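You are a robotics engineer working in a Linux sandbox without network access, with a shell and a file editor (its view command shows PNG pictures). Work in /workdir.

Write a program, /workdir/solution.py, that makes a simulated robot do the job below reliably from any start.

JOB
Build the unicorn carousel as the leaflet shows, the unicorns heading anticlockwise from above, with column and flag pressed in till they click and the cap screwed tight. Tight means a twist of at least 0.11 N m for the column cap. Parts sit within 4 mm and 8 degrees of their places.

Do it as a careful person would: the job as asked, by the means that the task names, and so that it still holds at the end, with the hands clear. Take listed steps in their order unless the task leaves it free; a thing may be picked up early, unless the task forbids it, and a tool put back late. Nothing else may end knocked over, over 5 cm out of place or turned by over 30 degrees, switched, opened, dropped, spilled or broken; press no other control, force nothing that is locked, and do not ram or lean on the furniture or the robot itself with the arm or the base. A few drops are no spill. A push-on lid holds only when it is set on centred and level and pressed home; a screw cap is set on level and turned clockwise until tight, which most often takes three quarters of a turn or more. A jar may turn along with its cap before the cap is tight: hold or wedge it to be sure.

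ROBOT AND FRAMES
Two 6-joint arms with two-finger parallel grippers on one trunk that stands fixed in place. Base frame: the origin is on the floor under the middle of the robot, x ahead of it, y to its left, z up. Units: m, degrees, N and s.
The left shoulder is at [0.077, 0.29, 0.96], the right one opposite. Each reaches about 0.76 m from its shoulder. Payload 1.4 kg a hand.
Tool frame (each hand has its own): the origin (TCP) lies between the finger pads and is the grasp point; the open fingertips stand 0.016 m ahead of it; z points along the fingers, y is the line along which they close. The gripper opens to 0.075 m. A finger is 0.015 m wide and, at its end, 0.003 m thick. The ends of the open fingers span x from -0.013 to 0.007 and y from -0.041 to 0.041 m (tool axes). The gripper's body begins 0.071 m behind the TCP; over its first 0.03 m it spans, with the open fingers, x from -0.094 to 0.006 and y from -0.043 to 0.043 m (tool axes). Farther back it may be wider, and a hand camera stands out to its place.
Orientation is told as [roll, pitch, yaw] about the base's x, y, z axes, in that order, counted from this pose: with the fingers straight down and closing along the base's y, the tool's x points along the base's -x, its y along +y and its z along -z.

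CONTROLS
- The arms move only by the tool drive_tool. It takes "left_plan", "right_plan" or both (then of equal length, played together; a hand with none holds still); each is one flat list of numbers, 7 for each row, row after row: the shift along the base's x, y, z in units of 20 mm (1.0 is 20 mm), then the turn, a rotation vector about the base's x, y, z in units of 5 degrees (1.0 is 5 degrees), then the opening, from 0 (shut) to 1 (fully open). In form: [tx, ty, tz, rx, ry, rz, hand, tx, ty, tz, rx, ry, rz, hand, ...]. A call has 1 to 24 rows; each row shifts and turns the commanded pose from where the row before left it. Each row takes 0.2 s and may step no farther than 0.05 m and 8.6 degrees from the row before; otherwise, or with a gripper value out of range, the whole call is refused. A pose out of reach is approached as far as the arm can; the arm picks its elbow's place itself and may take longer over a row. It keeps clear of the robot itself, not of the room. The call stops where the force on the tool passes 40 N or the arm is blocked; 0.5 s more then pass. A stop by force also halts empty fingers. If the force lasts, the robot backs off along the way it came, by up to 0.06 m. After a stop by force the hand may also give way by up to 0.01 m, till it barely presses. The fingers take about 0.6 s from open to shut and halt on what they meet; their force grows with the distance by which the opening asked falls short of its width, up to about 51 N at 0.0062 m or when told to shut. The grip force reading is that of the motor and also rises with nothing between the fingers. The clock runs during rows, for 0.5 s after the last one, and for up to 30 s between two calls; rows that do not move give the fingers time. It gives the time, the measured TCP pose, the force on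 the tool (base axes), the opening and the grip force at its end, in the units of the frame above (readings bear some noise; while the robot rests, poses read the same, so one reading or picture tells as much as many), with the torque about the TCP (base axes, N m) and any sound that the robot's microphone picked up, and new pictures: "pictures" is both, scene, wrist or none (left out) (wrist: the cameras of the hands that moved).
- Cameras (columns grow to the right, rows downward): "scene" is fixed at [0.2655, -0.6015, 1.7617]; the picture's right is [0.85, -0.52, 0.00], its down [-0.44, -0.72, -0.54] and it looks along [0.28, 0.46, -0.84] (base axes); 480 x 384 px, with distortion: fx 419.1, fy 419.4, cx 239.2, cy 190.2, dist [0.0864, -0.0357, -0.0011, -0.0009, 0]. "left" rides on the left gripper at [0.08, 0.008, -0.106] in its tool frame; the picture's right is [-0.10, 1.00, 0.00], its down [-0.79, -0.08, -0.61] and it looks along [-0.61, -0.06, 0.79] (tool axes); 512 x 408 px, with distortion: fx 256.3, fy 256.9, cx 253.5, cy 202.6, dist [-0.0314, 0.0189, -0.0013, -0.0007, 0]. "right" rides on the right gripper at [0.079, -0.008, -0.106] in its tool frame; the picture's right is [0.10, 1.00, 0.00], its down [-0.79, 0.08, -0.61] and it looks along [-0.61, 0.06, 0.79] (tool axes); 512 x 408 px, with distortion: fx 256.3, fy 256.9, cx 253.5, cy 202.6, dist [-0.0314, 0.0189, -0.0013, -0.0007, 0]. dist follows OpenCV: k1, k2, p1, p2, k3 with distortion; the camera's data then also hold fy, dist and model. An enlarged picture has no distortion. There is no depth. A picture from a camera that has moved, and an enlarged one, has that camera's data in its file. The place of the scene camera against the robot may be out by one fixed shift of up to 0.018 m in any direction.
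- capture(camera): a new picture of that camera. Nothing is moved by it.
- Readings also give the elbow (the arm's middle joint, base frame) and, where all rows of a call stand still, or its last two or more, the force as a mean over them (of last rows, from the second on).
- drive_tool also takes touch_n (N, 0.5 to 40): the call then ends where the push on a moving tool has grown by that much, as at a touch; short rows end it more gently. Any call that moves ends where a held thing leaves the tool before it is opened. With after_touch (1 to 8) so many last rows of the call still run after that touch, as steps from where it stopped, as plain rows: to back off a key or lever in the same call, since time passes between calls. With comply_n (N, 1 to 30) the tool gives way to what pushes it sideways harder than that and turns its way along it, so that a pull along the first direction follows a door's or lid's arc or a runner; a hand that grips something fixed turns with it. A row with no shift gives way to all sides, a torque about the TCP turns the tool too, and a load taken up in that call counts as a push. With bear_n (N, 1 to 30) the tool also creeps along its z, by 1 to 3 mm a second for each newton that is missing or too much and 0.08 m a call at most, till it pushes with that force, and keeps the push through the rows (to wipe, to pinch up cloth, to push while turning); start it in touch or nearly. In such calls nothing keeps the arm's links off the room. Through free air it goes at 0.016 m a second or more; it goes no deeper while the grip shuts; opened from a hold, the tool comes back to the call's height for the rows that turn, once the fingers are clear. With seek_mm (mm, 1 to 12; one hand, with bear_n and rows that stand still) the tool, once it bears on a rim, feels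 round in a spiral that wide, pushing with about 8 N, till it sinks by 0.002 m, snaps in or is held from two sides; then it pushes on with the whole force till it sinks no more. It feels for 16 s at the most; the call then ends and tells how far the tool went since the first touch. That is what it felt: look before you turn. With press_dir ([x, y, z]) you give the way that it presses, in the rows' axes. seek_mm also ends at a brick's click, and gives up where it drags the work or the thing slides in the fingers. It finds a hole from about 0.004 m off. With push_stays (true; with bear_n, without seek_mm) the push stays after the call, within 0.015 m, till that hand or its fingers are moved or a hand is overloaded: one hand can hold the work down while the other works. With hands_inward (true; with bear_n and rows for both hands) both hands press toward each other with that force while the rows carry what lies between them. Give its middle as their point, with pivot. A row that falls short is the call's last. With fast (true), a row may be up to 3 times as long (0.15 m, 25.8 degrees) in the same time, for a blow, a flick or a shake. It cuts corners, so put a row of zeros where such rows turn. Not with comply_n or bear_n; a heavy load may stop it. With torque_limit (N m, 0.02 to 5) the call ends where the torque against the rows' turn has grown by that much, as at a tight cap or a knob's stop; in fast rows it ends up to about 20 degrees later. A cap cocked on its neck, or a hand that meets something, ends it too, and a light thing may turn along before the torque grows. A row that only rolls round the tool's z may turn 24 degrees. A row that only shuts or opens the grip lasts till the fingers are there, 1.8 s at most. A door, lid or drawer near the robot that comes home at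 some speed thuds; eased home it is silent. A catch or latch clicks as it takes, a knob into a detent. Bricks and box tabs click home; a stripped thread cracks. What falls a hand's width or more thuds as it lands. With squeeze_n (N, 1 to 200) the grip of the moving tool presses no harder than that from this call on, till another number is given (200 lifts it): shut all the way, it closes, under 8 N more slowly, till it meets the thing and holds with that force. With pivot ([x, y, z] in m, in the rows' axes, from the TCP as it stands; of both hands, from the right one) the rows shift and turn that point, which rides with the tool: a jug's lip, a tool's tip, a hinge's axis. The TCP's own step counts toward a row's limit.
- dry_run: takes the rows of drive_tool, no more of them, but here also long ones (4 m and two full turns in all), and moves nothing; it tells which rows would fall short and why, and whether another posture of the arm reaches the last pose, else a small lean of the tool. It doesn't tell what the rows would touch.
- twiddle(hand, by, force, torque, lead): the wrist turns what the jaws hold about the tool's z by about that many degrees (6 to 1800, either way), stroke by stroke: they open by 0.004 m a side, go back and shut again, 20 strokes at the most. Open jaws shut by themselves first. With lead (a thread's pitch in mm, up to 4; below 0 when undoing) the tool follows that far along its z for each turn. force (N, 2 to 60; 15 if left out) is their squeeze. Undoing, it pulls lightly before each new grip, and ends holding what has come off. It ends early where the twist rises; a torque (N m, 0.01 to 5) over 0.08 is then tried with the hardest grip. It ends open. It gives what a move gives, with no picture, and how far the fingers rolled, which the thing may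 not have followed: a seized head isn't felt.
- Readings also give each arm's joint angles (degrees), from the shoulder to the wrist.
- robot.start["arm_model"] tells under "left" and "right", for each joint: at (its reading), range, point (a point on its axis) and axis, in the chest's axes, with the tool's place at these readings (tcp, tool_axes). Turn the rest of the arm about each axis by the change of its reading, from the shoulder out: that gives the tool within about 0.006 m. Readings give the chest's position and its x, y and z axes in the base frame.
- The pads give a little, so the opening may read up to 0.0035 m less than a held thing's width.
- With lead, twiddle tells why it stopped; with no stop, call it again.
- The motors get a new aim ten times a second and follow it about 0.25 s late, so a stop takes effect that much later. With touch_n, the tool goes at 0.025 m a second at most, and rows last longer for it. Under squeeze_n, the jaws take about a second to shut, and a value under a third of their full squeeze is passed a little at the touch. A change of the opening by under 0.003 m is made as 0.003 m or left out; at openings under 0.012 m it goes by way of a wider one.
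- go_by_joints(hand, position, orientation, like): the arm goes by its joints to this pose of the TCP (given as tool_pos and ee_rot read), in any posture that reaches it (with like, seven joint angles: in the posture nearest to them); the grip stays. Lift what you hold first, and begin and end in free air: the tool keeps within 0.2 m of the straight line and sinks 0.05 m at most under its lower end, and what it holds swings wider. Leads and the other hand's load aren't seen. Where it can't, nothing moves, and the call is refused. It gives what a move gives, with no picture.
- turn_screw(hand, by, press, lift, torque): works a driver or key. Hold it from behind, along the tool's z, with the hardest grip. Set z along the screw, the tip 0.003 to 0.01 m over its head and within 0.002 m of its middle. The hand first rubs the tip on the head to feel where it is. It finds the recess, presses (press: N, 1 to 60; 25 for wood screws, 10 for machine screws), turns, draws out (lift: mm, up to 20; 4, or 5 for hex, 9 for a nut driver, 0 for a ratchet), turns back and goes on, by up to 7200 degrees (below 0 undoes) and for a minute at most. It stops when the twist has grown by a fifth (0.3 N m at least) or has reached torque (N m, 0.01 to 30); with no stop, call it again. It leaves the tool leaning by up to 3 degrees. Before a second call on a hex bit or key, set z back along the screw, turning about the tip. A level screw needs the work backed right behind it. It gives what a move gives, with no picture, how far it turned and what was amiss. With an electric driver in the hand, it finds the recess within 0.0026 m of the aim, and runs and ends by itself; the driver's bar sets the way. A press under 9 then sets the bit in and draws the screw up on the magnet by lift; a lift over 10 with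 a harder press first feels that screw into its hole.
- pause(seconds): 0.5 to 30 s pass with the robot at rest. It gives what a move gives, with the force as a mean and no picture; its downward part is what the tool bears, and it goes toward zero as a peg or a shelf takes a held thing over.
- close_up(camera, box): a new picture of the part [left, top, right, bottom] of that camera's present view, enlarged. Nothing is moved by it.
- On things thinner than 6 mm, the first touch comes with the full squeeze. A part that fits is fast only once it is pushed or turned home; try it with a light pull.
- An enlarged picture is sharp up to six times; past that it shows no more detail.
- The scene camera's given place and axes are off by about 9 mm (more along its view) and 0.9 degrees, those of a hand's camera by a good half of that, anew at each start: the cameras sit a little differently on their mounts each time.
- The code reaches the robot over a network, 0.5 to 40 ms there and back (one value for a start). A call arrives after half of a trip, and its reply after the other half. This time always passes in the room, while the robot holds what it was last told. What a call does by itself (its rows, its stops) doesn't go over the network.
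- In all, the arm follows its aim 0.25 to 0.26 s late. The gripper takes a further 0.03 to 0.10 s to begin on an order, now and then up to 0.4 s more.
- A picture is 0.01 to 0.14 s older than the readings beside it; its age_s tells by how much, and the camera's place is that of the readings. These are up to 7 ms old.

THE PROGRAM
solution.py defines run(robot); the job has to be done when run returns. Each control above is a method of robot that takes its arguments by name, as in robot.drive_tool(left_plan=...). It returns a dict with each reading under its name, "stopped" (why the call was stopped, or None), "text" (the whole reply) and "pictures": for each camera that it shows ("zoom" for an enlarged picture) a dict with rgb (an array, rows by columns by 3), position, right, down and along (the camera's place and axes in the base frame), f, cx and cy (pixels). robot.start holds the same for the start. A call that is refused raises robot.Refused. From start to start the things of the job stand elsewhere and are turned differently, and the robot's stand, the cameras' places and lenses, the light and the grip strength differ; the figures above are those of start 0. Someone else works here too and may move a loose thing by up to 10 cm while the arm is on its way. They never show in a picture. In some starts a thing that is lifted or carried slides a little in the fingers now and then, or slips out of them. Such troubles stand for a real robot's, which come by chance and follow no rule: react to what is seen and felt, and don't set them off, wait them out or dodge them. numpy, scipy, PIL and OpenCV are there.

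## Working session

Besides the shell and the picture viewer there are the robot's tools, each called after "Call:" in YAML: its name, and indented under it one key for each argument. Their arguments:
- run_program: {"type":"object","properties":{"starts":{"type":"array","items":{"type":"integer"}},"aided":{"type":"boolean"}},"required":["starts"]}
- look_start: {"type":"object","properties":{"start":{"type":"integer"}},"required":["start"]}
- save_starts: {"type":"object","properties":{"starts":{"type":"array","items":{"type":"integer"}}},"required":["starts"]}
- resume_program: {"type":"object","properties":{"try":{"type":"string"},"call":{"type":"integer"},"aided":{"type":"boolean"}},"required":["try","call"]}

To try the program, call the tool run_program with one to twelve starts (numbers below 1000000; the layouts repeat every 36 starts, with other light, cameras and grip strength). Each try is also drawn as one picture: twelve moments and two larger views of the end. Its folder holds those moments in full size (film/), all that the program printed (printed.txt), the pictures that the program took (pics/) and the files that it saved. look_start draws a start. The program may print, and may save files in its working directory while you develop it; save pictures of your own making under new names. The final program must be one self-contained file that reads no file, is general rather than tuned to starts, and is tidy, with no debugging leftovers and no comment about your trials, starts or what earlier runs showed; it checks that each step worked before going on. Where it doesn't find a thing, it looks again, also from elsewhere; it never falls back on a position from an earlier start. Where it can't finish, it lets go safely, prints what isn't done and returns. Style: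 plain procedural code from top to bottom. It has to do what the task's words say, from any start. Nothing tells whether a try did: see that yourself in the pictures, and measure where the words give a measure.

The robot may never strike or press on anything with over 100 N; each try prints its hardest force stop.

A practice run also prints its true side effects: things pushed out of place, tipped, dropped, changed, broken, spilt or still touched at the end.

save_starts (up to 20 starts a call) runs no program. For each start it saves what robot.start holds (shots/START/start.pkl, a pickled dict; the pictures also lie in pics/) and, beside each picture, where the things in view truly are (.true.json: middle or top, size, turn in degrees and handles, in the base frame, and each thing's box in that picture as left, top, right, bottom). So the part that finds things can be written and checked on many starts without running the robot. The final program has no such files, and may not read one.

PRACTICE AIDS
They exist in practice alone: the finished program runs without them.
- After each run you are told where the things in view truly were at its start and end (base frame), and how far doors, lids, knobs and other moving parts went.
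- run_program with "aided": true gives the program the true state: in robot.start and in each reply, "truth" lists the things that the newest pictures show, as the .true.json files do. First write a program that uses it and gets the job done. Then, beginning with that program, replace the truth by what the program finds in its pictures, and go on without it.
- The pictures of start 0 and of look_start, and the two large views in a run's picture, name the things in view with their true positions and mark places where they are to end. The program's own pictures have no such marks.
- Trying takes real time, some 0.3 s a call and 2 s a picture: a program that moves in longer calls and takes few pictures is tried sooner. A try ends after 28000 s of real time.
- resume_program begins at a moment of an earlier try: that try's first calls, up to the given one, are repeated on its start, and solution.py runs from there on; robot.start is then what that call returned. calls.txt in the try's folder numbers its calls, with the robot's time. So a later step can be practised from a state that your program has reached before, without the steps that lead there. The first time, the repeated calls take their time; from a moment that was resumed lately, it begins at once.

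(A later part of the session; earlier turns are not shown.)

```bash
cd /workdir; cat src/90_steps.py src/99_run.py; sed -n 80,120p src/20_arm.py
```

```text
# ------------------------------------------------------------------------------------ the steps

def job_for(kind, carrier, hole=(0, 0), yaw=0.0):
    return {"kind": kind, "carrier": carrier,
            "seat": shift(*np.r_[hole, FITS[kind].seated] * MM) @ turn(Z, yaw)}


def offer(kind):
    """A loose part of this kind and, for each arm, grasps of it with their costs.

    Grasps that it takes a stopover to get are among them, at a price.
    """
    loose = [thing for thing in things_of(kind) if not thing["placed"]]
    thing = min(loose, key=lambda thing: norm(middle_of(thing) - middle_of(carousel()[0])))
    holds, costs = [rows[:400] for rows in fitting_grasps(kind)]
    takes = [ways_to_take(arm, thing) for arm in WORLD["arms"]]
    return thing, [(arm, np.r_[own, holds], np.r_[own_costs, costs + 6])
                   for arm, (own, _, own_costs) in zip(WORLD["arms"], takes)]


def choose(jobs):
    """The job that is best done next, the part for it and the spin that the deck needs first."""
    if "pole" not in (jobs[0]["kind"], jobs[0]["carrier"]["kind"]):
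        return jobs[0], things_of(jobs[0]["kind"])[0], 0
    offers = {kind: offer(kind) for kind in sorted({job["kind"] for job in jobs})}
    best = (np.inf, 0, jobs[0])
    for spin in sorted(np.arange(-170, 181, 17.0) * DEG, key=abs):
        price = 1.5 * (spin != 0) + abs(spin) / (150 * DEG)
        if price + 1 > best[0]:
            break
        spin_model(spin)
        for job in jobs:
            thing, ways = offers[job["kind"]]
            for arm, holds, costs in ways:
                found = ways_to_put(arm, job["kind"], holds, costs, goal_for(job), all_but(thing))
                for *_, cost in found[2:3]:               # a rare way might not be found again
                    best = min(best, (cost + price, spin, job), key=lambda option: option[0])
        spin_model(-spin)
    say("choose", best[2]["kind"], f"{best[0]:.1f}", dg(best[1]))  #D
    return best[2], offers[best[2]["kind"]][0], best[1]


def put(job, thing):
    """Take a part, unless a hand has it already, set it on its carrier and let it go."""
    arm = holder_of(thing) or fetch(thing, goal_for(job))["arm"]
    thing["on its way"] = True
    bring(arm, job)
    say(arm["side"], dg(posture(arm)))  #D
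    has_poles = any(pole["placed"] for pole in things_of("pole"))
    look(arm, mouth_of(thing), (3, 3), 21 if has_poles else 45)
    if is_missing(job["carrier"]):
        raise Trouble(f"the pole for the {job['kind']} is not to be seen")
    if job["kind"] == "canopy":
        aim(arm, job)
    else:
        engage(arm, job)
        (thread if job["carrier"]["kind"] == "pole" else seat)(arm, job)
    let_go(arm, thing)
    return arm


def is_missing(carrier):
    """Whether this is a pole that the last pictures should have shown, but did not."""
    return carrier["kind"] == "pole" and sum(carrier["points"]) > 50 and share_of([carrier]) < 0.35


def holder_of(thing):
    return next((arm for arm in WORLD["arms"] if arm["held"] is thing), None)


def find_on_carrier(job, thing, pictures):
    """Look for a part that was let go at its seat, then higher up; tells whether it is there."""
    way, scores = FITS[job["kind"]], []
    looked(pictures, pictures[0]["arm"], thing, "on", job)  #D
    poses = [target_for(job, thing, height) for height in np.arange(way.seated, way.clear + 2, 2)]
    for thing["pose"] in poses:
        scores.append(colour_share(pictures, thing))
    for thing["pose"] in (poses[0], poses[np.argmax(scores)], poses[-1]):
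        study(pictures, thing, (2, 4), 9)
        share, colours = share_of([thing]), colour_share(pictures, thing)
        say("ON", f"share {share:.2f} colours {colours:.2f} of {max(scores):.2f}", md(difference(thing["pose"], poses[0])))  #D
        if share > 0.4 and colours > max(0.2, 0.6 * max(scores)) and share + colours > 0.85:
            thing["sure"] = True
            return True
    return find_tipped(job, thing, pictures)


def find_tipped(job, thing, pictures):
    """Look for a part that hangs askew on its carrier's top; tells whether it is there."""
    way = FITS[job["kind"]]
    thing["pose"] = target_for(job, thing, way.meets - 3)
    for tilt in (10, 10, 5, 3):
        guesses = tipped(thing["pose"], way.mouth * MM * UP, tilt, 12)
        share = refine(thing, pictures, guesses, 4 * MM, (3, 5))
    colours, offset = colour_share(pictures, thing), offset_of(job, thing, way.meets)
    say("TIPPED", f"share {share:.2f} colours {colours:.2f}", offset, dg(lean(thing["pose"])))  #D
    thing["sure"] = share > 0.55 and colours > 0.4 and norm(offset / [1, 1, 2]) < 9
    return thing["sure"]


def is_home(job, thing):
    """Whether a part that was found on its carrier sits as it should."""
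    offset = offset_of(job, thing, FITS[job["kind"]].seated)
    spin = difference(thing["pose"], target_for(job, thing, FITS[job["kind"]].seated))[5]
    return (norm(offset[:2]) < 3.5 and abs(offset[2]) < 2.8 and abs(spin) < 5.5 * DEG
            and (job["kind"] not in CLICKING or WORLD["clicked"]))


def correct(job, thing):
    """Grip a part that is stuck on its carrier, or sits askew, and help it home."""
    way, height = FITS[job["kind"]], height_of(job, thing)
    plan = plan_transfer(thing, {"poses": target_for(job, thing, min(height, way.released))[None],
                                 "costs": np.zeros(1), "rise": 0.01})
    if plan is None:
        raise Trouble(f"the {job['kind']} is stuck out of reach")
    arm = grip(thing, plan)
    watch(arm, thing, mouth_of(thing), [])
    askew = lean(thing["pose"], job["carrier"]["pose"][:3, 2]) > 6 * DEG
    anew = height > way.meets - (12 if askew else 2)
    if anew:
        glide(arm, shift(z=max(way.meets + 5 - height, 5) * MM) @ tool_now(arm))
        look(arm, mouth_of(thing), (3, 3), 9)
        (aim if job["kind"] == "canopy" else engage)(arm, job)
    if way.forces:
        seat(arm, job)
    elif job["kind"] != "canopy" or not anew:
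        lower(arm, job, max(way.seated + 1, min(height - 10, way.released)))
    let_go(arm, thing)
    return arm


def view_carousel(thing=None):
    """Pictures from two sides of the carousel, which may have been moved, taken by a free hand.

    A thing that may be sitting on it is taken to hide what is behind, if its colours show.
    """
    base, centre = carousel()[0], carry(carousel()[0]["pose"], 0.08 * UP)
    arm = min(WORLD["arms"], key=lambda arm: bool(arm["held"]) + norm(arm["stand"][:3, 3] - centre))
    park(other(arm))
    points = (carry(thing["pose"], thing["shape"]["corners"][::3]) if thing
              else centre + circle(0.06, 0, 8))
    postures = viewpoints(arm, centre, 0.13, (0.3, 0.48), (20, 50))
    pictures = [snap(arm, centre, 0.15)
                for _ in tour(arm, postures, points, all_but(thing), 2, 0.42)]
    if thing:
        thing["sure"] = colour_share(pictures, thing) > 0.5
    try:
        study(pictures, None, None, 45)
    except Trouble:
        home = base["home"]
        base["home"] = carousel_move(pictures) @ home
        try:
            study(pictures, None, None, 45)
        except Trouble:
            base["pose"] = base["home"] = home
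            ride()
            raise
    return pictures


def carousel_move(pictures):
    """The shift over the table that lays the carousel's widest part best on its colours."""
    mark = [one for one in carousel() if one["kind"] in ("base", "deck", "canopy")][-1]
    moves = shift(*lattice(*[np.arange(-0.12, 0.121, 0.004)] * 2).T)
    for one in carousel():
        one["sure"] = False
    scores = support(pictures, evidence(pictures, mark), mark["shape"], moves @ mark["pose"]).sum(1)
    for one in carousel():
        one["sure"] = True
    say("carousel moved", mm(moves[scores.argmax()][:3, 3]))  #D
    return moves[scores.argmax()]


def free_hands(job=None):
    """After a mishap, draw both hands back. A part that is still held well is lifted clear.

    One that is already on its carrier is let go instead: it might jam and lift that, too.
    """
    for arm in sorted(WORLD["arms"], key=lambda arm: -tool_now(arm)[2, 3]):
        thing = arm["held"]
        if thing and holds_well(arm) and job and not is_engaged(job, thing):
            near_by = norm(offset_of(job, thing, FITS[job["kind"]].seated)[:2]) < 25
            rise = (FITS[job["kind"]].clear + 14 - height_of(job, thing)) * MM if near_by else 0
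            glide(arm, shift(z=max(rise, 0.01)) @ tool_now(arm))
        elif thing:
            let_go(arm, thing)
        elif room(arm, posture(arm)[None])[0] < 0.02:
            set_jaws(arm, max(arm["opening"], arm["width"] + 0.012))
            draw_back(arm, WORLD["things"])


def lay_aside(arm):
    """Set the held part down in a free place, or else where it was taken from."""
    thing, (place, hold) = arm["held"], arm["taken"]
    places = free_places(thing)
    options = ways_on(arm, anywhere(places))
    if options:
        place = places[options[0][1]]
    else:
        arm["grip"], place = inv(hold), shift(z=3 * MM) @ place
    park(other(arm))
    set_down(arm, place)
    thing["on its way"] = False


def replace_pole(pole):
    """Put back a pole that has come out of its hole, and the straw that was on it."""
    parts = [pole] + riders(pole, *STRAWS)
    WORLD["built"] = [one for one in WORLD["built"] if not any(one is part for part in parts)]
    for part in parts:
        part.update({"placed": False, "sure": False, "on its way": False, "lean": np.eye(4),
                     "pose": shift(*middle_of(part)[:2], TABLE)})
    for part in parts:
        locate(part)
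        install([{key: part[key] for key in ("kind", "carrier", "seat")}])


def recover(job, thing, regrip):
    """Find out where things are after a mishap; tells whether the part is on its carrier."""
    free_hands(job)
    if holder_of(thing) and regrip:
        lay_aside(holder_of(thing))
    last, released = thing["pose"], thing.get("on its way") and not holder_of(thing)
    if released:
        thing.update(pose=target_for(job, thing, FITS[job["kind"]].seated), sure=False)
    pictures = view_carousel(thing if released else None)
    fallen = is_missing(job["carrier"]) and colour_share(pictures, job["carrier"]) < 0.3
    if released:
        if not fallen and find_on_carrier(job, thing, pictures):
            return True
        thing["pose"] = shift(z=TABLE + 0.02 - carry(last, thing["shape"]["middle"])[2]) @ last
    if holder_of(thing) and fallen:
        lay_aside(holder_of(thing))
    if not holder_of(thing):
        locate(thing)
        thing["on its way"] = False
    if fallen:
        say("POLE LOST")  #D
        replace_pole(job["carrier"])
    return False


def install(jobs):
    """Put on a part for each of these jobs and check it; after a mishap, try again."""
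    while jobs:
        job, thing, spin = choose(jobs)
        way = FITS[job["kind"]]
        say("PUT", job["kind"], f"real {_tm.time() - _DBG['t0']:.0f}")  #D
        on_carrier, mishap = False, None
        WORLD["clicked"] &= job["kind"] not in CLICKING
        for attempt in range(9):
            try:
                if mishap:
                    on_carrier, mishap = recover(job, thing, attempt % 3 != 1), None
                    if on_carrier and is_home(job, thing):
                        break
                    spin = 0 if on_carrier or holder_of(thing) else choose([job])[2]
                if spin:
                    spin_deck(spin)
                arm = (correct if on_carrier else put)(job, thing)
                thing["pose"] = target_for(job, thing, way.seated)
                pictures = both_views(arm, thing, middle_of(thing))
                if find_on_carrier(job, thing, pictures) and is_home(job, thing):
                    break
                raise Trouble(f"the {job['kind']} is not in its place")
            except Trouble as trouble:
                mishap = trouble
                say("MISHAP", trouble)  #D
        else:
            raise mishap
        attach(thing, job)
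        jobs = [one for one in jobs if one is not job]
        if _DBG.get("save"): save_world(f"w{len(WORLD['built']):02d}")  #D


def make_room():
    """Move the parts that could not be taken beside the finished carousel farther off."""
    base = carousel()[0]["pose"]
    for thing in things_of(*STRAWS, "canopy", "cap", "crown", "flag"):
        finished = new_thing("carousel", base)
        cost = min(ways_to_take(arm, thing)[2].min(initial=np.inf) for arm in WORLD["arms"])
        WORLD["things"] = all_but(finished)
        say("room", thing["kind"], f"{cost:.1f}")  #D
        if cost > 4.5 and norm(middle_of(thing) - base[:3, 3]) < 0.25:
            places = free_places(thing)
            places = places[norm(places[:, :2, 3] - base[:2, 3], axis=1) > 0.24]
            try:
                plan = fetch(thing, anywhere(places))
                set_down(plan["arm"], plan["target"])
            except Trouble as trouble:
                say("MISHAP", trouble)  #D
                free_hands()
            locate(thing)


def tighten():
    for attempt in range(4):
        try:
            if attempt:
                free_hands()
                view_carousel()
            return screw_cap(attempt)
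        except Trouble as trouble:
            mishap = trouble
            say("MISHAP", trouble)  #D
    raise mishap


def stand_poles():
    deck = things_of("deck")[0]
    install([job_for("pole", deck, hole, 90 * DEG * (k + 1)) for k, hole in enumerate(HOLES)])


def thread_on_poles(*kinds):
    """One part on each pole, the kinds by turns, so that like ones stand opposite."""
    poles = sorted(things_of("pole"), key=lambda pole: bearing(pole["seat"][:3, 3]))
    install([job_for(kinds[k % 2], pole) for k, pole in enumerate(poles)])


def put_on(kind, carrier):
    install([job_for(kind, things_of(carrier)[0])])
STEPS = [("finding the parts", take_stock),
         ("making room", make_room),
         ("the bearing disc", put_on, "disc", "base"),
         ("the deck", put_on, "deck", "base"),
         ("the column", put_on, "column", "deck"),
         ("the poles", stand_poles),
         ("the straws", thread_on_poles, *STRAWS),
         ("the unicorns", thread_on_poles, *UNICORNS),
         ("the canopy", put_on, "canopy", "column"),
         ("the cap", put_on, "cap", "column"),
         ("screwing the cap tight", tighten),
         ("checking the unicorns' headings", check_headings),
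         ("the crown", put_on, "crown", "column"),
         ("the flag", put_on, "flag", "cap"),
         ("checking the headings again", check_headings)]


def leave():
    """Lay down what is still held and draw the arms back."""
    for arm in WORLD["arms"]:
        try:
            if arm["held"] and holds_well(arm):
                lay_aside(arm)
            free_hands()
            park(arm)
        except Trouble as trouble:
            print(f"The {arm['side']} arm stays where it is: {trouble}.")


def run(robot):
    arms = [new_arm("left", 1, robot.start), new_arm("right", -1, robot.start)]
    WORLD.update(robot=robot, arms=arms)
    take_readings(robot.start)
    first = resumed(robot)  #D
    for number, (_, step, *arguments) in enumerate(STEPS):
        if number < first: continue  #D
        try:
            step(*arguments)
            if _DBG.get("save"): save_world(f"s{number + 1:02d}")  #D
        except (Trouble, robot.Refused) as trouble:
            left = ", ".join(name for name, *_ in STEPS[number:])
            print(f"Stopped, because {trouble}. Not done: {left}.")
            break
    else:
        print("The carousel is built.")
    leave()
    if _DBG.get("save"): save_world("end")  #D

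def other(arm):
    return next(one for one in WORLD["arms"] if one is not arm)


def read_tool(reply, side):
    pose = shift(*reply[side + "_tool_pos"])
    pose[:3, :3] = Rotation.from_euler("xyz", reply[side + "_ee_rot"], degrees=True).as_matrix()
    return pose @ turn(Y, np.pi)


def read_joints(arm, reply):
    """The motors' angles, refined by the tool pose, which is told with more digits."""
    told, flip = np.array(reply[arm["side"] + "_joint angles"]), -arm["sign"]
    joints = np.array([flip * told[0], told[1], told[3], told[4],
                       flip * (told[5] - 90), flip * told[6]]) * DEG
    frames = link_frames(arm["stand"], joints)
    scale = np.repeat([0.1 * MM, 0.1 * DEG, 0.1 * DEG, 0.1 * DEG], 3)
    matrix = np.r_[jacobian(frames, frames[6, :3, 3]), np.eye(6)] / scale[:, None]
    error = np.r_[difference(read_tool(reply, arm["side"]), frames[6]), np.zeros(6)] / scale
    return joints + np.linalg.lstsq(matrix, error, rcond=None)[0]


def new_arm(side, sign, start):
    picture = start["pictures"][side]
    camera = standing(picture["position"], picture["along"], picture["right"])
    mount = inv(read_tool(start, side)) @ camera
    stand = shift(0.06, 0.3 * sign, 0.96)
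    arm = {"side": side, "sign": sign, "stand": stand, "root": stand, "mount": mount,
           "given mount": mount, "offset": np.zeros(6), "sag": SAG, "play": PLAY,
           "slack": np.zeros(6), "lag": np.array([-FRICTION, FRICTION]), "opening": JAW,
           "width": JAW, "held": None, "grip": np.eye(4), "grey": np.full(3, 125, np.float32),
           "lens": {key: picture[key] for key in ("f", "cx", "cy")},
           "size": np.array(picture["rgb"].shape[1::-1])}
    arm["read"] = read_joints(arm, start)
    arm["command"] = arm["read"].copy()
    return arm
```

```bash
cd /workdir; sed -n 1,130p src/75_plans.py; sed -n 95,169p src/45_parts.py; grep -rhoE ".{60}held thing left.{80}" runs/0[67]*/ --include=*.txt | head -5
```

```text
# ------------------------------------------------------------------------------ planning grasps

LIFT = 0.045


def is_round(kind):
    return kind != "flag" and "unicorn" not in kind


def grasps(kind, count):
    """Random poses of the hand in a part's frame, and a cost for how little of it the pads hold."""
    _, low, high, _, *sides = HOLDS[kind]
    around = RANDOM.choice(sides[0], count) if sides else RANDOM.uniform(0, 360, count)
    aside, depth = RANDOM.uniform(-3, 8, count), RANDOM.triangular(-13, -13, 6, count)
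    poses = (shift(z=RANDOM.uniform(low, high, count) * MM)
             @ hand_pose(around * DEG, RANDOM.uniform(-180, 180, count) * DEG)
             @ shift(aside * MM, 0, depth * MM))
    axis = lattice([0], [0], np.linspace(low, high, 25)) * MM
    x, _, z = np.moveaxis(carry(inv(poses), axis) / MM, -1, 0)
    held = ((x < 6) & (z < 15) & (z > -12) & (x > z - 19) & (x > -16)).mean(1) * (high - low)
    return poses, 3 * np.maximum(1 - held / min(high - low, 16), 0) ** 2 + 9 * (held < 4)


def upward(arm, tools, heights):
    """The postures for each tool pose, raised by each of the heights."""
    return solve_joints(arm["root"], shift(z=np.asarray(heights)) @ tools[:, None])


def awkwardness(joints):
    """A cost for joints near their ends and for a stretched elbow, which is hard to steer."""
    spare = leeway(joints)
    return np.where(spare > 0, np.exp(-abs(spare) / (6 * DEG))
                    + np.exp((48 * DEG - joints[..., 2]) / (14 * DEG)), np.inf)


def strain(arm, tools, rise):
    """A quick cost for tool poses that are reached from above: joint ranges, slope and table."""
    corners = [(7, 0, 16), (-4, 0, 16), (-92, 0, -60), (-44, 0, -190), (87, 0, -115)]
    heights = carry(tools, np.array(corners) * MM)[..., 2] - TABLE
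    good = (heights > np.array([0, 0, 15, 35, 28]) * MM).all(1)
    costs = np.full(len(tools), np.inf)
    costs[good] = awkwardness(upward(arm, tools[good], (0, rise))).max(1)
    return costs + 4 * tools[:, 2, 1] ** 2


def crowding(arm, joints, opening, obstacles):
    """A cost for coming near things; the fingertips may come very near to what things lie on."""
    spheres = arm_balls(arm, joints, opening)
    spheres[..., 2 * len(FINGER):, 3] += 3 * MM
    flat = [thing for thing in obstacles if thing["kind"].endswith("board")]
    others = [thing for thing in obstacles if not thing["kind"].endswith("board")]
    below, beside = gaps(spheres, flat), gaps(spheres, others, 0)
    cost = np.exp(-abs(below) / MM) + 2 * np.exp(-abs(beside) / (2.5 * MM))
    return np.where((below > 0) & (beside > 0) & (own_gap(arm, joints) > 0.01), cost, np.inf)


def cheapest(costs, count):
    order = np.argsort(costs)[:count]
    return order[np.isfinite(costs[order])]


def way_out(arm, tool, opening, obstacles):
    """The tool pose to which the open hand best draws back from a grasp, or None.

    There the jaws have nothing between them any more.
    """
    share = np.array([0, 0.35, 0.65, 1])[:, None]
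    steps = unit(share * UP - (1 - share) * tool[:3, 2])[:, None] * np.arange(11)[:, None] * 0.008
    poses = shift(*np.moveaxis(steps, -1, 0)) @ tool
    joints = solve_joints(arm["root"], poses)
    free, shut = [gaps(arm_balls(arm, np.nan_to_num(joints), width), obstacles)
                  for width in (opening, 0)]
    good = (leeway(joints) > -2 * DEG) & (free > np.minimum(free[:, :1], 2 * MM) - MM)
    clear = np.where(np.cumprod(good, 1), np.minimum(free, shut), -1)
    scores = np.minimum(clear, 0.016) - 0.0002 * abs(np.arange(11) - 5)
    scores += 0.5 * np.minimum(free[:, 1:4], 6 * MM).mean(1, keepdims=True)
    best = np.unravel_index(scores.argmax(), scores.shape)
    return poses[best] if clear[best] > 5 * MM else None


def poor_sight(kind, holds):
    """A cost for grasps with which the hand's camera hardly sees the part's mouth or its pole,
    or with which the fingertips would meet the pole first."""
    mount, part = WORLD["arms"][0]["mount"], {"shape": SHAPES[kind], "pose": np.eye(4)}
    cameras, mouth = holds @ mount, FITS[kind].mouth * MM * UP
    _, y, z = carry(inv(cameras), mouth).T
    costs = np.clip(np.arctan2(abs(y), z) / (10 * DEG) - 2.6, 0, 2)
    if kind in STRAWS + UNICORNS:
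        points = mouth - np.arange(0.01, 0.1, 0.01)[:, None] * UP
        hand = moved_balls(inv(mount), hand_balls(HOLDS[kind][0] * MM)[:IN_VIEW])
        hidden = hidden_by_solids([part], points, cameras[:, :3, 3])
        for column, local in zip(hidden.T, np.swapaxes(carry(inv(cameras), points), 0, 1)):
            column |= hidden_by_balls(hand, local, np.zeros(3))
            column |= (abs(local[:, :2]) > [0.95, 0.75] * local[:, 2:]).any(1)
        x, y, z, r = np.moveaxis(moved_balls(holds @ mount, hand), -1, 0)
        overhang = np.where(np.hypot(x, y) < 0.016, mouth[2] - z + r, 0).max(1)
        costs += 3 * hidden.mean(1) ** 3 + np.clip(overhang / MM, 0, 3)
    return costs


def fitting_grasps(kind, count=3000):
    """Grasps in which the hand meets the part only with its pads."""
    if "grasps" not in SHAPES[kind]:
        poses, costs = grasps(kind, 4 * count)
        keep = cheapest(costs + RANDOM.uniform(0, 1.5, len(costs)), 2 * count)
        free = gaps(moved_balls(poses[keep], hand_balls((HOLDS[kind][0] + 8) * MM)),
                    [{"shape": SHAPES[kind], "pose": np.eye(4)}], -1)
        good = free > 0.5 * MM
        poses, costs = poses[keep[good]], costs[keep[good]] + np.exp(-free[good] / MM)
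        SHAPES[kind]["grasps"] = poses, costs + (poor_sight(kind, poses) if kind in FITS else 0)
    poses, costs = SHAPES[kind]["grasps"]
    if not is_round(kind):
        return poses, costs
    chosen = RANDOM.integers(0, len(poses), 8 * count)
    return turn(Z, RANDOM.uniform(0, 360, len(chosen)) * DEG) @ poses[chosen], costs[chosen]


def ways_to_take(arm, thing):
    """Grasps by which this arm can lift a part: poses in its frame, openings and costs."""
    holds, costs = fitting_grasps(thing["kind"], 12000 if thing["kind"] == "flag" else 3000)
    if is_round(thing["kind"]) and abs(thing["pose"][2, 2]) < 0.5:
        level = bearing(thing["pose"][2, :3]) + RANDOM.choice([-90, 90], len(holds)) * DEG
        holds = turn(Z, RANDOM.normal(level, 4 * DEG) - bearing(holds[:, :3, 1])) @ holds
    tools = thing["pose"] @ holds
    ground = carry(thing["pose"], thing["shape"]["corners"])[:, 2].min()
    tips = carry(tools, np.array([(7, 0, 16), (-7, 0, 16)]) * MM)[..., 2].min(1)
    tools = shift(z=np.clip(ground + 1.2 * MM - tips, 0, 1.8 * MM)) @ tools
    holds, costs = inv(thing["pose"]) @ tools, costs + strain(arm, tools, LIFT)
    keep = cheapest(costs + RANDOM.uniform(0, 2, len(costs)), 900)
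    spare = RANDOM.choice([3 * MM, 5 * MM, 8 * MM, 8 * MM], len(keep))
        rod(2.5, 0, 58), rod(6, 16, 30),
        box((2, -1, 38), (18, 1, 56)), box((18, -1, 43), (34, 1, 52)),
        balls((0, 0, 3), (0, 0, 55), 3), balls((0, 0, 23), (0, 0, 23), 7),
        balls((8, 0, 47), (29, 0, 47), 4),
        painted("blue", circle(4, 19, 4), circle(4, 27, 4),
                [(6, 0, 42), (6, 0, 52), (12, 0, 47), (19, 0, 47), (26, 0, 47)]),
        painted("wood", lattice([0], [0], (3, 8, 13, 34, 45, 55))), rests=(95, -95)),
    "board": joined(
        SLAB, painted("wood", square(128, BOARD)), surround=square(152, 0),
        rests=[0], yaws=(0, 90), level=True),
    "pole board": joined(
        SLAB, plank((-74, -90, BOARD), (-48, 90, 26.7)),
        *[rod(3, BOARD, 17, (-111, y)) for _, y in RACK_HOLES], level=True),
    "unicorn board": joined(
        SLAB, plank((-68, -113, BOARD), (-42, -87, 20)),
        *[rod(3, BOARD, 30, peg) for peg in UNICORN_PEGS],
        painted("purple", [(x + along, y, 34) for x, y in UNICORN_PEGS for along in (-15, 0, 15)]),
        level=True),
    "leaflet": joined(
        plank((-210, -1, 0), (210, 1, 305)),
        painted("white", lattice(range(-200, 201, 50), [0], (8, 100, 190, 298))),
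        surround=lattice(range(-200, 201, 50), [-15], [-10]), rests=[-30], level=True,
        area=((0.15, -0.2), (0.5, 0.2))),
    "stand": joined(box((-200, -500, 0), (175, 500, 905)), rod(45, 893, 975, (60, 300)),
                    rod(45, 893, 975, (60, -300))),
    "walls": joined(box((-800, -900, -700), (700, -710, 900)),
                    box((-800, 850, -700), (700, 950, 900)),
                    box((240, -900, 420), (700, 900, 900))),
    "carousel": joined(rod(80, 0, 165), rod(22, 165, 225)),
    "unknown": joined(box((160, -900, 700), (1200, 900, 880)),
                      box((680, -330, 700), (1200, 330, 1020))),
}

# How each part is held: its width, the stretch of its axis that the pads may take, the squeeze
# in N and, unless it is round, the directions from which the hand may come.
HOLDS = {"disc": (49.4, 0, 10, 20),
         "deck": (51, 16, 31, 40),
         "column": (44.2, 45, 105, 20),
         "pole": (6, 35, 122, 15),
         "short straw": (11.8, 0, 19.4, 2),
         "long straw": (11.8, 0, 40, 2),
         "purple unicorn": (11.7, 14, 32, 1.5, (0, 180)),
         "white unicorn": (11.7, 14, 32, 1.5, (0, 180)),
         "fallen unicorn": (62, 12, 26, 3, (90, 270)),
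         "canopy": (32.6, 46, 56, 1),
         "cap": (32.2, 0, 12, 6),
         "crown": (39.1, 0, 15, 4),
         "flag": (12, 18, 28, 30)}
WEIGHTS = {"deck": 2.0, "column": 0.7, "canopy": 0.6}
REVERSIBLE = ("disc", "pole", "short straw", "long straw")
CLICKING = ("column", "flag")
STRAWS, UNICORNS = ("short straw", "long straw"), ("purple unicorn", "white unicorn")
THIN = ("column", "canopy", "cap", "crown")

# How each part goes on its carrier: the heights in the carrier's frame at which it is seated, is
# let go, meets the carrier and is clear of it; the height of the place on the part that meets it;
# and the forces with which it is pushed home, one after another.
Fit = namedtuple("Fit", "seated released meets clear mouth forces")
FITS = {"disc": Fit(21.7, 21.7, 46, 46, 0, (1, 2, 3)),
        "deck": Fit(31.1, 31.1, 46, 46, 0, (2, 4, 6)),
        "column": Fit(18, 18, 33, 34, 0, (19, 21, 24, 27)),
        "pole": Fit(3, 3, 15, 15, 0, (0.8, 1.2)),
        "short straw": Fit(12, 111, 124, 124, 0, ()),
        "long straw": Fit(12, 104, 124, 124, 0, ()),
        "purple unicorn": Fit(17.9, 85.5, 110.5, 124, 13.5, ()),
        "white unicorn": Fit(38.5, 85.5, 110.5, 124, 13.5, ()),
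        "canopy": Fit(91.3, 119, 119, 159, 40, ()),
        "cap": Fit(155.5, 155.5, 159, 159, 0, (0, 0.5, 1)),
        "crown": Fit(135.2, 140, 162.9, 173, 0, (0.5, 1, 2)),
        "flag": Fit(13, 13, 22.8, 22.8, 0, (8, 12, 16, 20, 25))}

ANCHORS = ("base", "deck", "column", "canopy", "cap")
# By how many mm and degrees parts may stand off their seats.
LOOSENESS = {"pole": (0.4, (0.3, 0.3, 0.1)), "canopy": (0.5, 0.7), "cap": ((0.3, 0.3, 1.5), 0.5),
             "purple unicorn": (0.4, (2, 2, 5)), "white unicorn": (0.4, (2, 2, 5))}
```

```bash
cd /workdir; grep -rn "left the\|thing left" runs/07*/log.txt runs/06*/log.txt | cut -c1-330 | head -20; cat dev/debug.py | sed -n 1,80p
```

```text
runs/063_start1/log.txt:1271:[1337|2276] EVENT left ['stopped in row 6 (left hand): the held thing left the tool; the commanded pose is now the measured one']
runs/068_start17/log.txt:728:[896|1856] EVENT right ['stopped in row 6 (right hand): the held thing left the tool; the commanded pose is now the measured one']
runs/069_start18/log.txt:1066:[1168|2453] EVENT right ['stopped in row 1 (right hand): the held thing left the tool; the commanded pose is now the measured one']
runs/069_start18/log.txt:1129:[1312|2823] EVENT right ['stopped in row 1 (right hand): the held thing left the tool; the commanded pose is now the measured one']
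import pickle as _pk, time as _tm, os as _os
np.set_printoptions(precision=2,suppress=True,linewidth=170)
_DBG={'calls':0,'pics':[],'t0':_tm.time()}
def say(*a):
    with open('log.txt','a') as f: print(f"[{_DBG['calls']}|{WORLD.get('reply',{}).get('clock',0):.0f}]",*a,file=f)
def trace(arm,plan,reply):
    _DBG['calls']+=1
    if [l for l in reply['text'].splitlines() if not l.startswith(('left_','right_','chest','clock','stops so')) and 'allow a turn' not in l]: say('EVENT',arm['side'],[l for l in reply['text'].splitlines() if not l.startswith(('left_','right_','chest','clock','stops so')) and 'allow a turn' not in l])
def mm(v): return np.round(np.asarray(v)*1e3,1)
def dg(v): return np.round(np.asarray(v)/DEG,2)
def md(v): return f'{mm(v[:3])}{dg(v[3:])}'
def radial(arm,v):
    u=unit((arm['held']['pose'][:3,3]-arm['root'][:3,3])[:2]);return mm([v@u,v@[-u[1],u[0]]])
def keep(name,obj): _pk.dump(obj,open(name+'.pkl','wb'))
def load(path): return _pk.load(open(path,'rb'))
def slim(p): return {**{k:p[k] for k in ('rgb','f','centre','hands')},'pose':p['pose'].copy(),'side':p['arm']['side'] if 'arm' in p else p['side'],'n':p.get('n',-1),'scale':p.get('scale',p['f']/.4),'loads':[dict(kind=l['kind'],pose=l['pose'].copy()) for l in p.get('loads',[])]}
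def fat(p):
    p=dict(p);p['smooth']=cv2.GaussianBlur(p['rgb'].astype(np.float32),(0,0),.8);p['pose']=p['pose'].copy();p.setdefault('scale',p['f']/.4);p['loads']=[dict(l,shape=SHAPES[l['kind']]) for l in p.get('loads',[])]
    for a in WORLD['arms']:
        if a['side']==p['side']: p['arm']=a
    return p
def snapped(p,told):
    _DBG['calls']+=1;p['n']=_DBG['calls'];a=p['arm']
    p['drift']=difference(standing(told['position'],told['along'],told['right']),tool_pose(a['stand'],a['read'])@a['given mount'])
    if _DBG.get('keep'): _DBG['pics'].append(dict(slim(p),tag=_DBG.get('tag')))
def overlay(p,things,z=1.5,text=''):
    im=cv2.resize(p['rgb'],None,fx=z,fy=z,interpolation=cv2.INTER_CUBIC)
    for k,t in enumerate(things):
        for x in drawn(p,t)[1]: cv2.circle(im,tuple(np.round(((x+.5)*z-.5)*16).astype(int).tolist()),13,[(255,255,0),(0,255,0),(0,255,255),(255,0,0)][k%4],-1,cv2.LINE_AA,4)
    im=np.ascontiguousarray(im[::-1,::-1]);cv2.putText(im,text,(4,16),0,.5,(255,255,0),1,cv2.LINE_AA)
    return im
def fitted(pictures,ts,cues):
    _DBG['cues']=cues
    if _DBG.get('draw'):
        _os.makedirs('fit',exist_ok=True)
        for i,p in enumerate(pictures):
            cv2.imwrite(f"fit/{p.get('n',0):04d}.jpg",overlay(p,ts,1,f"{p.get('n')} "+' '.join(f"{t['kind'][:3]}{t['match'][i]*100:.0f}" for t in ts))[:,:,::-1])
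def grid(ims,cols=3,scale=1,out='/tmp/a.png'):
    ims=[cv2.resize(np.ascontiguousarray(i),None,fx=scale,fy=scale,interpolation=cv2.INTER_CUBIC if scale>1 else cv2.INTER_AREA) for i in ims]
    h=max(i.shape[0] for i in ims);w=max(i.shape[1] for i in ims);M=np.zeros(((len(ims)+cols-1)//cols*h,cols*w,3),np.uint8)
    for k,i in enumerate(ims): M[k//cols*h:k//cols*h+i.shape[0],k%cols*w:k%cols*w+i.shape[1]]=i
    cv2.imwrite(out,M[:,:,::-1])
def begin(robot):
    WORLD['robot']=robot;WORLD['arms']=[new_arm('left',1,robot.start),new_arm('right',-1,robot.start)];take_readings(robot.start)
def save_world(name):
    shapes=bare();keep(name,dict(arms=WORLD['arms'],things=WORLD['things'],extra={k:v for k,v in WORLD.items() if k not in ('robot','arms','things','reply','tiles','calibration')}));say('saved',name)
    for t,s in zip(WORLD['things'],shapes): t['shape']=s
def load_world(path,robot=None):
    D=load(path);WORLD.update(D['extra']);WORLD['arms']=D['arms'];WORLD['things']=D['things']
    if things_of('room'):
        things_of('room')[0]['kind']='stand';new_thing('walls',shift(*things_of('base')[0]['pose'][:2,3],TABLE))
    for t in D['things']: t['shape']=SHAPES[t['kind']];t.setdefault('lean',np.eye(4));t.setdefault('squash',np.eye(4))
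    things_of('base')[0].setdefault('home',shift(*things_of('base')[0]['pose'][:2,3],TABLE))
    if 'middle' not in D['extra']: WORLD['middle']=things_of('base')[0]['pose'][:2,3];WORLD['clicked']=any(t['placed'] for t in things_of('column'))
    if robot: WORLD['robot']=robot;take_readings(robot.start)
    return D
def bare():
    shapes=[t.pop('shape') for t in WORLD['things']]
    return shapes
def looked(pictures,arm,thing,spread,span):
    if not _DBG.get('looks'): return
    _os.makedirs('looks',exist_ok=True);shapes=bare()
    P=[dict(slim(p),rgb=cv2.imencode('.jpg',p['rgb'],[cv2.IMWRITE_JPEG_QUALITY,97])[1]) for p in pictures]
    keep(f"looks/{_DBG['calls']:04d}",dict(arms=WORLD['arms'],things=WORLD['things'],extra=dict(built=WORLD.get('built',[])),args=(P,arm,thing,spread,span)))
    for t,s in zip(WORLD['things'],shapes): t['shape']=s
def load_look(path):
    P,arm,thing,spread,span=load_world(path)['args']
    return [fat(dict(p,rgb=cv2.imdecode(p['rgb'],1))) for p in P],arm,thing,spread,span
def tell(tag,arm=None,names=('roof flag','column cap','striped column','carousel deck','carousel base')):
    T=WORLD['robot'].capture(camera='scene');_DBG['calls']+=1;L=T.get('truth')
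    if L is None: return
    L=L['things'] if isinstance(L,dict) else L
    d={t['name']:t for t in L}
    say(tag,*[f"{n[-4:]} {np.round(np.array(d[n]['centre'])*1000).astype(int)} {d[n]['yaw']} t{d[n].get('tilt')}" for n in names if n in d])
def resumed(robot):
    if 'from' not in _DBG: return 0
    load_world('/workdir/runs/'+_DBG['from'][0]+'.pkl',robot);_DBG.get('fix',lambda:0)()
    return _DBG['from'][1]
_DBG['looks']=1;_DBG['save']=1;_DBG['draw']=1
```

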